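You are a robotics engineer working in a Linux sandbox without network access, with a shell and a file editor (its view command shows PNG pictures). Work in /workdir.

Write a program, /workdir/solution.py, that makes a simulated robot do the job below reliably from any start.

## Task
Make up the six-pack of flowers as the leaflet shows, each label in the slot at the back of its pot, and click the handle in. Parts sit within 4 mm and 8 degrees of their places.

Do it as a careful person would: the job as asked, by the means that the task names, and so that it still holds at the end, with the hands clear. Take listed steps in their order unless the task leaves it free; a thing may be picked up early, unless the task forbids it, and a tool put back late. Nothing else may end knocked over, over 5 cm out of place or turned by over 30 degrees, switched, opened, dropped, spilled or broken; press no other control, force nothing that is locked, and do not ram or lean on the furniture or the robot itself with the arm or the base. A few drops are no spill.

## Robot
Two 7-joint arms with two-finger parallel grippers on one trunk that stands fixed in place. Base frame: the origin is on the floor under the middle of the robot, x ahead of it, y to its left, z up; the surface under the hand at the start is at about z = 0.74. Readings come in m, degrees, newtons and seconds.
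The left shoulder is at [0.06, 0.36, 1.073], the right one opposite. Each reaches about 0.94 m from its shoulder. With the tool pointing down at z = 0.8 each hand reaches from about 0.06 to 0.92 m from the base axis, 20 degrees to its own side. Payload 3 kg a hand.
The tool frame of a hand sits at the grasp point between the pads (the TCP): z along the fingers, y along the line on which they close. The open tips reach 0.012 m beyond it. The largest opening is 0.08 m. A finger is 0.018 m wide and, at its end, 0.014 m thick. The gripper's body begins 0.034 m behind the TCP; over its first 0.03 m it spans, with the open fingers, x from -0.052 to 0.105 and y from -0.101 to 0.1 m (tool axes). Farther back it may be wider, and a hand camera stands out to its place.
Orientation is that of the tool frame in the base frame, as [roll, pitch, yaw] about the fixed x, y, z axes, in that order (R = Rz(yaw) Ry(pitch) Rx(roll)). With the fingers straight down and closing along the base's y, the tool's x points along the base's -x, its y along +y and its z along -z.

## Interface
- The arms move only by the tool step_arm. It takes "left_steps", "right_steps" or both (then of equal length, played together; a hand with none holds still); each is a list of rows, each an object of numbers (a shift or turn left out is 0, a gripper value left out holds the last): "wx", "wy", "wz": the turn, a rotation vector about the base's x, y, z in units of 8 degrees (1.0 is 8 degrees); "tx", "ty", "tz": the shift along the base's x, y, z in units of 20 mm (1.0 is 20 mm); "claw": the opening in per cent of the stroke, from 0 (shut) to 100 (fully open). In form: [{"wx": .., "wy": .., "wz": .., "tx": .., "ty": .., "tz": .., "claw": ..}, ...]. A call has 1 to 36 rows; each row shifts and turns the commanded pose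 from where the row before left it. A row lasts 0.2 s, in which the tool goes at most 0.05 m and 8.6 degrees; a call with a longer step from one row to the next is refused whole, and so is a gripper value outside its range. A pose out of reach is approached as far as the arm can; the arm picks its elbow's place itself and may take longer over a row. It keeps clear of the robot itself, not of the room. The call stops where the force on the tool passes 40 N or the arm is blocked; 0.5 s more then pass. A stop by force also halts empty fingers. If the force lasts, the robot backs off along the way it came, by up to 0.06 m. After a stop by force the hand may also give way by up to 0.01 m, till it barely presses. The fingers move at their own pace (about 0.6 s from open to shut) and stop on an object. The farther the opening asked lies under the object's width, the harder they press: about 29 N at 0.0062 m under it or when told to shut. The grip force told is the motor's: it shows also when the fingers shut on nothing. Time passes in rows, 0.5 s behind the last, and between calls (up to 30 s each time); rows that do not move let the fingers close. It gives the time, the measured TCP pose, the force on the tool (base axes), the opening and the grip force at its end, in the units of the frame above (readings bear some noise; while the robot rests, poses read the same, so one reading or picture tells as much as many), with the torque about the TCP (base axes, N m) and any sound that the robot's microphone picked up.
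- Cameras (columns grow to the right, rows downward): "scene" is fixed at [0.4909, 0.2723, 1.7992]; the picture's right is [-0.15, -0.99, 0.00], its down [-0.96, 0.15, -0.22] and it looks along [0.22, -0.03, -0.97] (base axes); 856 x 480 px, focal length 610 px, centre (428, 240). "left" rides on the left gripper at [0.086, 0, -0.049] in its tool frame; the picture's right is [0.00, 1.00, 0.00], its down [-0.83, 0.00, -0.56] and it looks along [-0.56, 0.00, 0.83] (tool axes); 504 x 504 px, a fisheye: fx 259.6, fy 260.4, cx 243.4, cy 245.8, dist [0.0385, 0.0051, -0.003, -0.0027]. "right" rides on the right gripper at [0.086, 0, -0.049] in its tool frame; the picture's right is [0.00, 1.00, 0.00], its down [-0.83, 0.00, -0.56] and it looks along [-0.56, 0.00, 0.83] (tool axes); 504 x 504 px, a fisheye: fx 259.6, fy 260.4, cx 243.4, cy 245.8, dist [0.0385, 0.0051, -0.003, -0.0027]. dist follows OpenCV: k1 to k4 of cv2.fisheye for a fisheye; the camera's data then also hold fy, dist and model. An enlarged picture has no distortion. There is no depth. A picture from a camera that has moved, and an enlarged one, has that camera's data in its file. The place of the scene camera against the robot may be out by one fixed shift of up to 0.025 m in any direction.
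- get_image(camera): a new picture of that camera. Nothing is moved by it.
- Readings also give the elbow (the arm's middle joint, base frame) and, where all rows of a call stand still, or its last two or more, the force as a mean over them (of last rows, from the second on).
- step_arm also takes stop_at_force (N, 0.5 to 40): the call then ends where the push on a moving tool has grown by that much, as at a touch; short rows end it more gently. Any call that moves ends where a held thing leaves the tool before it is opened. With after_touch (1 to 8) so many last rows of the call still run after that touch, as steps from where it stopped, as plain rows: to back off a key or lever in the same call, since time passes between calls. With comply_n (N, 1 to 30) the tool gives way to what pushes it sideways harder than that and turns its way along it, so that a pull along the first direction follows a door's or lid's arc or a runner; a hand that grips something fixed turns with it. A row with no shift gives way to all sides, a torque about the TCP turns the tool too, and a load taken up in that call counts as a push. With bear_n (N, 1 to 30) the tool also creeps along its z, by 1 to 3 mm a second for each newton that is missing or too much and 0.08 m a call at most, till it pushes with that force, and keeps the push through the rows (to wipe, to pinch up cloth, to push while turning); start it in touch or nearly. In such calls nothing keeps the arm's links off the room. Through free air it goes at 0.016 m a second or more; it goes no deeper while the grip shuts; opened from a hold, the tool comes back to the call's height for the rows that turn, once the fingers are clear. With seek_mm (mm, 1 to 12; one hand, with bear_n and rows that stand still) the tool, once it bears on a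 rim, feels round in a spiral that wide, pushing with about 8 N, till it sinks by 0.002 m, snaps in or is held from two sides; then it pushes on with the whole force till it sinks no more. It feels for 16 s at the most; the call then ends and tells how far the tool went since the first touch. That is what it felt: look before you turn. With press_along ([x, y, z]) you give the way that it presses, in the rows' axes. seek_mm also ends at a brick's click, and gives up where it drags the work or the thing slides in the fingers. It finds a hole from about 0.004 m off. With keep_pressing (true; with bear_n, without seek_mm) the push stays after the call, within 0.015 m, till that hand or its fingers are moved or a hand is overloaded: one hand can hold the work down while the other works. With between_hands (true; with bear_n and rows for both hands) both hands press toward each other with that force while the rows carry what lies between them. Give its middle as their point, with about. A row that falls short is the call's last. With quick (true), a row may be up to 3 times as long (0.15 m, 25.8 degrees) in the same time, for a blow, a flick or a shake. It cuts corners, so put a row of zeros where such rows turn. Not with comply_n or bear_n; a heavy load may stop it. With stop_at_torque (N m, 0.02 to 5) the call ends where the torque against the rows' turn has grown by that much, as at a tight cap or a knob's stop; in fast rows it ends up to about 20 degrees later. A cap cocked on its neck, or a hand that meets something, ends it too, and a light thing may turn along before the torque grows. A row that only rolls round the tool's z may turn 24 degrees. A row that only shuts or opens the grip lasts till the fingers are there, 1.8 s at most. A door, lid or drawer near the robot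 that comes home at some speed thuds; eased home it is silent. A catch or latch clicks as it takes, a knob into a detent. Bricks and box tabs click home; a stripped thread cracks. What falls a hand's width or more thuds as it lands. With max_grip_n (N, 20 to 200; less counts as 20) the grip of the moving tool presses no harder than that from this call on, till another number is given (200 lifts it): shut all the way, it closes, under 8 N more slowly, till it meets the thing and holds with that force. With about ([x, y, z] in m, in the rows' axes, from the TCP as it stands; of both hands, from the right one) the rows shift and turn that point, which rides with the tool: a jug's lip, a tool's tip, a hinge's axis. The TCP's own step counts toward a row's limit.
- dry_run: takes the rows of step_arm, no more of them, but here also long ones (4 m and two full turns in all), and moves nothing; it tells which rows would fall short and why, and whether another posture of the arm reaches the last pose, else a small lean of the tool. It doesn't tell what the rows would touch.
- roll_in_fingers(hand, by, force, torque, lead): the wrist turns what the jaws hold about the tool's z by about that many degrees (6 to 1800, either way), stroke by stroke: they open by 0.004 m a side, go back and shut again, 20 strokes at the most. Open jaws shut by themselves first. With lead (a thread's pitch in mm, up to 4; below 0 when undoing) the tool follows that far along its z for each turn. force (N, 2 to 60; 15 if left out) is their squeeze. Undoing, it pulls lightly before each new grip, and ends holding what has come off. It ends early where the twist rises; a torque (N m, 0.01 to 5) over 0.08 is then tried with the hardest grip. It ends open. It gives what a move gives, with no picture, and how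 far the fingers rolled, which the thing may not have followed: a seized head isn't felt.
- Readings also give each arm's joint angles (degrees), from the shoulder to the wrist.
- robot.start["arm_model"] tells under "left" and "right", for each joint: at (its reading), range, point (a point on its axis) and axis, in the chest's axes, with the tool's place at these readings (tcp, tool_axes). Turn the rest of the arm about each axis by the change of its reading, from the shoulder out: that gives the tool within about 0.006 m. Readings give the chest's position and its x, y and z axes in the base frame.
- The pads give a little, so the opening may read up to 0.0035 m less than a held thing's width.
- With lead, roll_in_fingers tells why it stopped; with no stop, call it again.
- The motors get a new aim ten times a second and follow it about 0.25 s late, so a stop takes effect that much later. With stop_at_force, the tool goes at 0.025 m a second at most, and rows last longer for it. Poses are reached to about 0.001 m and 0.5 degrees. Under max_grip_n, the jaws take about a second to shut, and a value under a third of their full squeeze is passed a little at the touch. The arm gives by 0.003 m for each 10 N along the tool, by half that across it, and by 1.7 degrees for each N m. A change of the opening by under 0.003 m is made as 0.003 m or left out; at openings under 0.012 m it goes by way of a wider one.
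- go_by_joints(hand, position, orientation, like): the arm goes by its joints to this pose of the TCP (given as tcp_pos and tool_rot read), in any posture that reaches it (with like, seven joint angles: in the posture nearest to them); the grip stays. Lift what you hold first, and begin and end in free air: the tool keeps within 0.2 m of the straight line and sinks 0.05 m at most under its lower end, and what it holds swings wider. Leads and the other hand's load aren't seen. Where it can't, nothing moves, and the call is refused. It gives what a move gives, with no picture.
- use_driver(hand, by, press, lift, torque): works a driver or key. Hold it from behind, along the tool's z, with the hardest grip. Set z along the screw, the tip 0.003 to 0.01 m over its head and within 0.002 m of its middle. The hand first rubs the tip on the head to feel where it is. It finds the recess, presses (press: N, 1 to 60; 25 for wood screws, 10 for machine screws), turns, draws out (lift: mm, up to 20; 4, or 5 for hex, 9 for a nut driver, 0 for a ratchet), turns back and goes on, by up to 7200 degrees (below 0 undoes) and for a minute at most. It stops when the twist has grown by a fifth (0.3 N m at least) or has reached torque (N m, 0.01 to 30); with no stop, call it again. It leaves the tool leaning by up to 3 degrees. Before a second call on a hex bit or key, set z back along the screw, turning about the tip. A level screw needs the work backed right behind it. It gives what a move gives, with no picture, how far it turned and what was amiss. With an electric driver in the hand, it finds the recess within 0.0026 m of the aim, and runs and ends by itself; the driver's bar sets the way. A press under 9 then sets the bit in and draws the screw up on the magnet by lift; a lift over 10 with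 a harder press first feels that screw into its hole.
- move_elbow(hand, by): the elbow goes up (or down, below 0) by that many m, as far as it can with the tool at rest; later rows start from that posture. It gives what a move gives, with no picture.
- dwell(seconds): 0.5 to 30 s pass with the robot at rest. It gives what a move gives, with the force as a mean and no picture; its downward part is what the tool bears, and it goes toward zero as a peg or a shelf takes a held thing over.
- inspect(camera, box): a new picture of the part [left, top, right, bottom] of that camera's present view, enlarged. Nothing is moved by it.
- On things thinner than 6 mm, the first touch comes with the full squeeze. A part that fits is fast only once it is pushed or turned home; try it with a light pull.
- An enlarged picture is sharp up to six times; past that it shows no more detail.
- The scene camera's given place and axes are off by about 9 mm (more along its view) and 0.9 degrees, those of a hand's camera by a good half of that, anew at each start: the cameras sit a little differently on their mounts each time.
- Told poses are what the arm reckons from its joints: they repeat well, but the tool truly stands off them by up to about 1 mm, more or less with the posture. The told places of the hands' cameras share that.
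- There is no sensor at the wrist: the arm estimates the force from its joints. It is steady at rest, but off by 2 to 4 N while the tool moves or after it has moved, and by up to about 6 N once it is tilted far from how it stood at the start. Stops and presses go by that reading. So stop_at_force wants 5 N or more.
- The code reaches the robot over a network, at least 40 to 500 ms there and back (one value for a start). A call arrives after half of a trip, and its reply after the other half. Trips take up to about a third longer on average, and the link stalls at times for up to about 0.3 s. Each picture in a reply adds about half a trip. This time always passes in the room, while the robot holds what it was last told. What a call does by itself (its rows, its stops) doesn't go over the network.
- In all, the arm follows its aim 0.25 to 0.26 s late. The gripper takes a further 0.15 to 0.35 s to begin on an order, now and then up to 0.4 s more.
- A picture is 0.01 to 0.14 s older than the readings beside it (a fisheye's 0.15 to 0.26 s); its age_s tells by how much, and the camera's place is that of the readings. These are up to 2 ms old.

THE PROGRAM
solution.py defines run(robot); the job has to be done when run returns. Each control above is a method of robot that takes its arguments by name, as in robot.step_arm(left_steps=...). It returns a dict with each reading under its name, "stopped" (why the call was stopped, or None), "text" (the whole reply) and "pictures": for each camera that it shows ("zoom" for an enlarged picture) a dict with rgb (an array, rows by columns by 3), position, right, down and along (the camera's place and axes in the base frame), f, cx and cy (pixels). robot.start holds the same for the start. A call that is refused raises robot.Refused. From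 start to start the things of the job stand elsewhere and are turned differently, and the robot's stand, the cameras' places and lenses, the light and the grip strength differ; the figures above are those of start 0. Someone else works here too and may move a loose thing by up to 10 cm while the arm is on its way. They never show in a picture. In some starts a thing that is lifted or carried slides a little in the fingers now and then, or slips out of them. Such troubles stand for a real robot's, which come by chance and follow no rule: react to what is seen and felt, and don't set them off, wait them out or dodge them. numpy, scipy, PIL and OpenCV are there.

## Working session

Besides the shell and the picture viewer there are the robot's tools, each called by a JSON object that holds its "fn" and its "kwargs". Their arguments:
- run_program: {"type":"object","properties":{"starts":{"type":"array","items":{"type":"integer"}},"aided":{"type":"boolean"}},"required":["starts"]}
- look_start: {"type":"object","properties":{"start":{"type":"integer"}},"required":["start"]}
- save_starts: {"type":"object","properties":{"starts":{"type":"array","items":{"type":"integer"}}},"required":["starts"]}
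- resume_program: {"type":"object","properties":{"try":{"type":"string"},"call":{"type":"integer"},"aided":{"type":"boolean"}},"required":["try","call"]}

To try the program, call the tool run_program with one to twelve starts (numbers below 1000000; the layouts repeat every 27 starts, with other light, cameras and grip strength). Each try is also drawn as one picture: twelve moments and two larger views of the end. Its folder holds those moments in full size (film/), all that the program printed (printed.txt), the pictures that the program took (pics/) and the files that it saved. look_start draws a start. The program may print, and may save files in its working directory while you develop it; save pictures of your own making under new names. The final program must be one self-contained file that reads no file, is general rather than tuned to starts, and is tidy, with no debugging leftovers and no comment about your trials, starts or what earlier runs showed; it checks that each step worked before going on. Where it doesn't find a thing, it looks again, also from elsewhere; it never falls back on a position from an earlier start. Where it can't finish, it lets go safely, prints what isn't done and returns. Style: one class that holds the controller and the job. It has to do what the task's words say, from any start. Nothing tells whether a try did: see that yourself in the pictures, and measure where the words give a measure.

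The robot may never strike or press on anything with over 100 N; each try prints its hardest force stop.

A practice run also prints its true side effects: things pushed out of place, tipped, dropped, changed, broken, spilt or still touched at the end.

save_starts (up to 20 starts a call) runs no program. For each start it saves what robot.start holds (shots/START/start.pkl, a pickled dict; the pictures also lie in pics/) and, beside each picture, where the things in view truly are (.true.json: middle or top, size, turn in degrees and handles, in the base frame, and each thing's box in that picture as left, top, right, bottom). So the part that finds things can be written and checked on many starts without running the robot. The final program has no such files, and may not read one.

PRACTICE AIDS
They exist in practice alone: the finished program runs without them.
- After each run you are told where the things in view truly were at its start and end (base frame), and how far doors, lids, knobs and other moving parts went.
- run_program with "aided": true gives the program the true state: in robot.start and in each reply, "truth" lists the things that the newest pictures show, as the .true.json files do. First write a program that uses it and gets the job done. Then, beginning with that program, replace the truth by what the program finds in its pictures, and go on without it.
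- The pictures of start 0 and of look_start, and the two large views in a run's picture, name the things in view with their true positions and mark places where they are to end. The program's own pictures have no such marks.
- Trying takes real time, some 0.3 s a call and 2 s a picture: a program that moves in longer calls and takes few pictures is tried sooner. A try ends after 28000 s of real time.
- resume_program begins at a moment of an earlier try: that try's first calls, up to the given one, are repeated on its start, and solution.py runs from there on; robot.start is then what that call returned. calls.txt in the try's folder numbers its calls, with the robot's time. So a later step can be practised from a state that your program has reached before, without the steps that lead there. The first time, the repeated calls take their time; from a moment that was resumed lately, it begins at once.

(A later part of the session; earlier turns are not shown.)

```bash
cd /workdir && cat runs/016_start19/trace.txt | cut -c1-210
```

```text
  2 meas [715.1 228.9 784.0|0.1 -0.2 -16.4] [716.3 229.7 740.0|0.0 0.0 -16.6] 0.72 0.63 [[-1.26, -1.13, 8.07], [-0.62, -1.13, 7.86]]
  5 meas [717.2 229.9 779.5|-0.0 -0.1 -16.5] [716.3 229.8 740.0|0.0 0.0 -16.5] 0.60 0.71 [[0.6, 0.29, 3.41], [0.93, 0.29, 3.5]]
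  6 move left ok [716.7 229.9 911.3|160.1 -0.1 73.6] err [0.2 0.1 0.1] F [-0.5 -1.7 -1.3] 
  6 RESULT 0 0 True
  8 meas [717.3 229.4 768.2|-0.1 -0.1 -16.4] [717.0 229.5 740.0|0.0 0.0 -16.4] 0.63 0.81 [[0.36, 0.02, -7.97], [0.24, 0.02, -7.68]]
 12 meas [718.1 229.1 779.1|0.0 -0.2 -16.5] [716.4 229.6 740.0|0.0 0.0 -16.6] 0.65 0.62 [[1.66, 0.02, 3.16], [1.89, 0.02, 3.06]]
 13 move left ok [717.6 229.3 911.4|160.1 -0.1 73.6] err [ 0.  -0.1  0.3] F [-1.1 -2.4 -2.4] 
 13 RESULT 1 0 True
 15 meas [717.2 229.5 768.3|0.1 0.2 -16.5] [716.8 229.6 740.0|0.0 0.0 -16.5] 0.64 0.57 [[0.38, -0.05, -7.45], [0.4, -0.05, -7.86]]
 19 meas [715.4 229.8 779.0|-0.0 0.2 -16.5] [716.4 229.6 740.0|0.0 0.0 -16.6] 0.64 0.80 [[-1.12, -0.14, 3.04], [-0.88, -0.14, 3.05]]
 20 move left ok [716.2 230.0 910.9|160.1 -0.1 73.6] err [ 0.2 -0.1 -0.2] F [ 0.4 -1.  -2.6] 
 20 RESULT -1 0 True
 22 meas [716.5 229.8 767.9|-0.0 -0.0 -16.5] [716.1 229.9 740.0|0.0 0.0 -16.5] 0.68 0.83 [[0.49, 0.01, -8.17], [0.34, 0.01, -8.04]]
 26 meas [716.6 231.2 780.0|0.0 -0.1 -16.6] [716.1 230.0 740.0|0.0 0.0 -16.6] 0.67 0.66 [[0.09, 1.27, 4.04], [0.19, 1.27, 3.9]]
 27 move left ok [716.3 231.1 910.7|160.1 -0.1 73.6] err [ 0.2  0.1 -0.3] F [ 0.5 -1.4 -0.8] 
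 27 RESULT 0 1 True
 29 meas [716.4 230.5 768.0|-0.3 -0.1 -16.6] [716.6 230.1 740.0|0.0 0.0 -16.5] 0.67 0.60 [[-0.15, 0.31, -8.51], [-0.38, 0.31, -7.49]]
 33 meas [715.8 228.4 779.4|-0.4 -0.1 -16.5] [716.4 230.2 740.0|0.0 0.0 -16.6] 0.60 0.85 [[-0.27, -1.95, 2.57], [0.06, -1.95, 4.17]]
 34 move left ok [715.9 229.3 910.4|160.1 -0.2 73.6] err [-0.4  0.2 -0.3] F [ 0.5 -1.6 -1.6] 
 34 RESULT 0 -1 True
 36 meas [716.1 229.4 767.6|0.1 -0.2 -16.6] [716.5 229.7 740.0|0.0 0.0 -16.5] 0.67 0.60 [[-0.14, -0.41, -8.31], [-0.35, -0.41, -8.55]]
 40 meas [718.9 229.6 779.4|0.3 -0.1 -16.5] [716.4 229.6 740.0|0.0 0.0 -16.6] 0.66 0.83 [[2.2, 0.66, 3.92], [2.62, 0.66, 2.86]]
 41 move left ok [718.0 228.3 910.9|160.2 -0.1 73.7] err [-0.4 -0.9  0.1] F [-0.7 -0.8 -1.4] 
 41 RESULT 1.7 0 True
 43 meas [716.9 229.6 768.3|0.0 0.5 -16.5] [716.6 229.9 740.0|0.0 0.0 -16.5] 0.66 0.83 [[0.27, -0.21, -7.59], [0.37, -0.21, -7.72]]
 47 meas [717.2 230.3 779.8|0.2 -0.1 -16.5] [716.2 229.8 740.0|0.0 0.0 -16.6] 0.64 0.81 [[0.64, 0.82, 4.11], [1.0, 0.82, 3.43]]
 48 move left ok [717.2 230.1 910.9|159.6 -0.1 73.6] err [ 0.1 -0.5  0.3] F [ 0.1 -1.2 -1.6] 
 48 RESULT 0 1.7 True
 50 meas [717.1 230.0 768.4|0.1 -0.0 -16.5] [716.9 229.7 740.0|0.0 0.0 -16.5] 0.69 0.68 [[0.27, 0.43, -7.42], [0.07, 0.43, -7.69]]
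 54 meas [716.7 229.2 779.4|-0.1 0.1 -16.6] [716.2 230.0 740.0|0.0 0.0 -16.5] 0.63 0.75 [[0.76, -0.61, 3.19], [0.6, -0.61, 3.52]]
 55 move left ok [717.1 229.4 911.3|159.6 -0.1 73.6] err [ 0.1 -0.5  0.8] F [ 1.  -1.3 -1.2] 
 55 RESULT 0 0 True
 57 meas [716.6 229.2 768.9|-0.0 0.0 -16.6] [716.6 229.7 740.0|0.0 0.0 -16.5] 0.65 0.76 [[0.46, -0.48, -7.14], [-0.06, -0.48, -7.03]]
 59 move left STOP [717.0 229.2 888.7|159.6 -0.2 73.6] err [-0.  -0.7  7.2] F [-0.7 -1.2 -0.6] stopped in row 11 (left hand): the force on the to
 59 clock: 358.7
left_tcp_pos: [0.717, 0.2292, 0.8887]
left_tool_rot: [159.6, -0.2, 73.6]
left_force: [-0.7, -1.2, -0.6]
left_wrist_torque: [0.05, -0.15, 0.31]
left_grip_width: 0.0174
left_gripper_force: 43.2
left_joint angles: [-42.7, 48.1, 57.2, 110.0, -67.1, 35.0, -54.2]
left_elbow: [0.302, 0.489, 1.251]
right_tcp_pos: [0.5006, -0.3599, 1.0198]
right_tool_rot: [-180.0, -29.9, -17.5]
right_force: [-1.7, 0.0, 0.3]
right_wrist_torque: [0.11, -0.09, 0.08]
right_grip_width: 0.058
right_gripper_force: 0.0
right_joint angles: [45.5, -32.5, -48.4, 156.2, -67.5, 32.8, -111.9]
right_elbow: [0.0179, -0.4909, 1.3691]
left joints allow a turn about the tool's z of: [150.0, -250.0]
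chest position: [0.0, 0.0002, 1.073]
chest axes: [[1.0, 0.0, 0.0], [0.0, 1.0, 0.0], [0.0, 0.0, 1.0]]
stopped in row 11 (left hand): the force on the tool changed by as much as was asked; the commanded pose now lies on the row's line, as far along as the tool got
 61 meas [716.7 229.0 746.3|0.1 0.0 -16.6] [715.8 229.6 740.0|0.0 0.0 -16.6] 0.73 0.79 [[1.14, -0.3, -29.49], [1.07, -0.3, -29.89]]
 62 T carrier handle [0.717, 0.229, 0.821] -16 0
 63 move left STOP [717.1 229.3 888.7|159.4 -0.2 73.6] err [ 0.1 -0.6 13.2] F [-1.2 -0.8  0.3] stopped in row 4 (left hand): the force on the too
 63 clock: 361.5
left_tcp_pos: [0.7171, 0.2293, 0.8887]
left_tool_rot: [159.4, -0.2, 73.6]
left_force: [-1.2, -0.8, 0.3]
left_wrist_torque: [-0.05, -0.18, 0.26]
left_grip_width: 0.0174
left_gripper_force: 43.2
left_joint angles: [-42.7, 48.0, 57.0, 110.0, -67.0, 34.6, -54.2]
left_elbow: [0.302, 0.489, 1
 65 meas [717.0 229.2 746.3|0.2 -0.0 -16.6] [716.4 229.5 740.0|0.0 0.0 -16.6] 0.73 0.77 [[0.6, -0.1, -29.34], [0.6, -0.1, -30.04]]
 66 T carrier handle [0.717, 0.229, 0.821] -16 0
 67 TEXT heard: snap
 67 move left STOP [716.9 229.4 887.6|159.6 0.1 73.6] err [-0.1 -0.5 12.1] F [-0.6 -1.7 -1.8] stopped in row 5 (left hand): the force on the too
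 67 clock: 364.5
left_tcp_pos: [0.7169, 0.2294, 0.8876]
left_tool_rot: [159.6, 0.1, 73.6]
left_force: [-0.6, -1.7, -1.8]
left_wrist_torque: [0.22, -0.36, 0.16]
left_grip_width: 0.0174
left_gripper_force: 42.4
left_joint angles: [-42.6, 48.1, 56.9, 110.0, -66.5, 34.5, -54.7]
left_elbow: [0.302, 0.489, 1.
 69 meas [716.1 229.1 745.2|-0.1 0.2 -16.6] [715.7 229.7 740.0|0.0 0.0 -16.6] 0.70 0.87 [[0.65, -0.46, -31.07], [0.43, -0.46, -30.48]]
 70 T carrier handle [0.716, 0.229, 0.82] -16 0
 71 move left SHORT [717.0 229.3 887.5|159.2 0.1 73.6] err [-0.  -0.6 12. ] F [-5.3  0.1 20.3] 
 71 clock: 367.5
left_tcp_pos: [0.717, 0.2293, 0.8875]
left_tool_rot: [159.2, 0.1, 73.6]
left_force: [-5.3, 0.1, 20.3]
left_wrist_torque: [0.16, -0.1, 0.19]
left_grip_width: 0.0174
left_gripper_force: 42.7
left_joint angles: [-42.4, 48.0, 56.5, 110.0, -66.7, 33.9, -54.5]
left_elbow: [0.3021, 0.488, 1.25
 73 meas [716.8 229.3 745.1|-0.0 0.1 -16.6] [715.8 229.8 740.0|0.0 0.0 -16.6] 0.70 0.78 [[0.95, -0.13, -30.91], [1.15, -0.13, -30.83]]
 74 T carrier handle [0.717, 0.229, 0.82] -16 0
 75 move left STOP [718.3 229.6 885.8|158.8 0.2 73.6] err [ 1.3 -0.3 10.3] F [-1.4  0.1  0.2] stopped in row 5 (left hand): the force on the too
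 75 clock: 370.6
left_tcp_pos: [0.7183, 0.2296, 0.8858]
left_tool_rot: [158.8, 0.2, 73.6]
left_force: [-1.4, 0.1, 0.2]
left_wrist_torque: [-0.17, -0.21, 0.21]
left_grip_width: 0.0174
left_gripper_force: 42.7
left_joint angles: [-42.1, 47.8, 55.9, 110.0, -66.9, 33.1, -54.2]
left_elbow: [0.3028, 0.4869, 1
 77 meas [718.4 230.9 743.5|0.0 0.0 -16.5] [717.2 230.4 740.0|0.0 0.0 -16.6] 0.63 0.61 [[0.93, 0.79, -32.49], [1.01, 0.79, -32.53]]
 78 T carrier handle [0.717, 0.229, 0.82] -16 0
 78 end (deck purple yellow red orange pink white) {left[-1.3 -3.2 -10.9|0.3 0.3 0.2] right[-2.2 -7.2 4.9|-0.1 0.5 0.2]} clock 370.6
```

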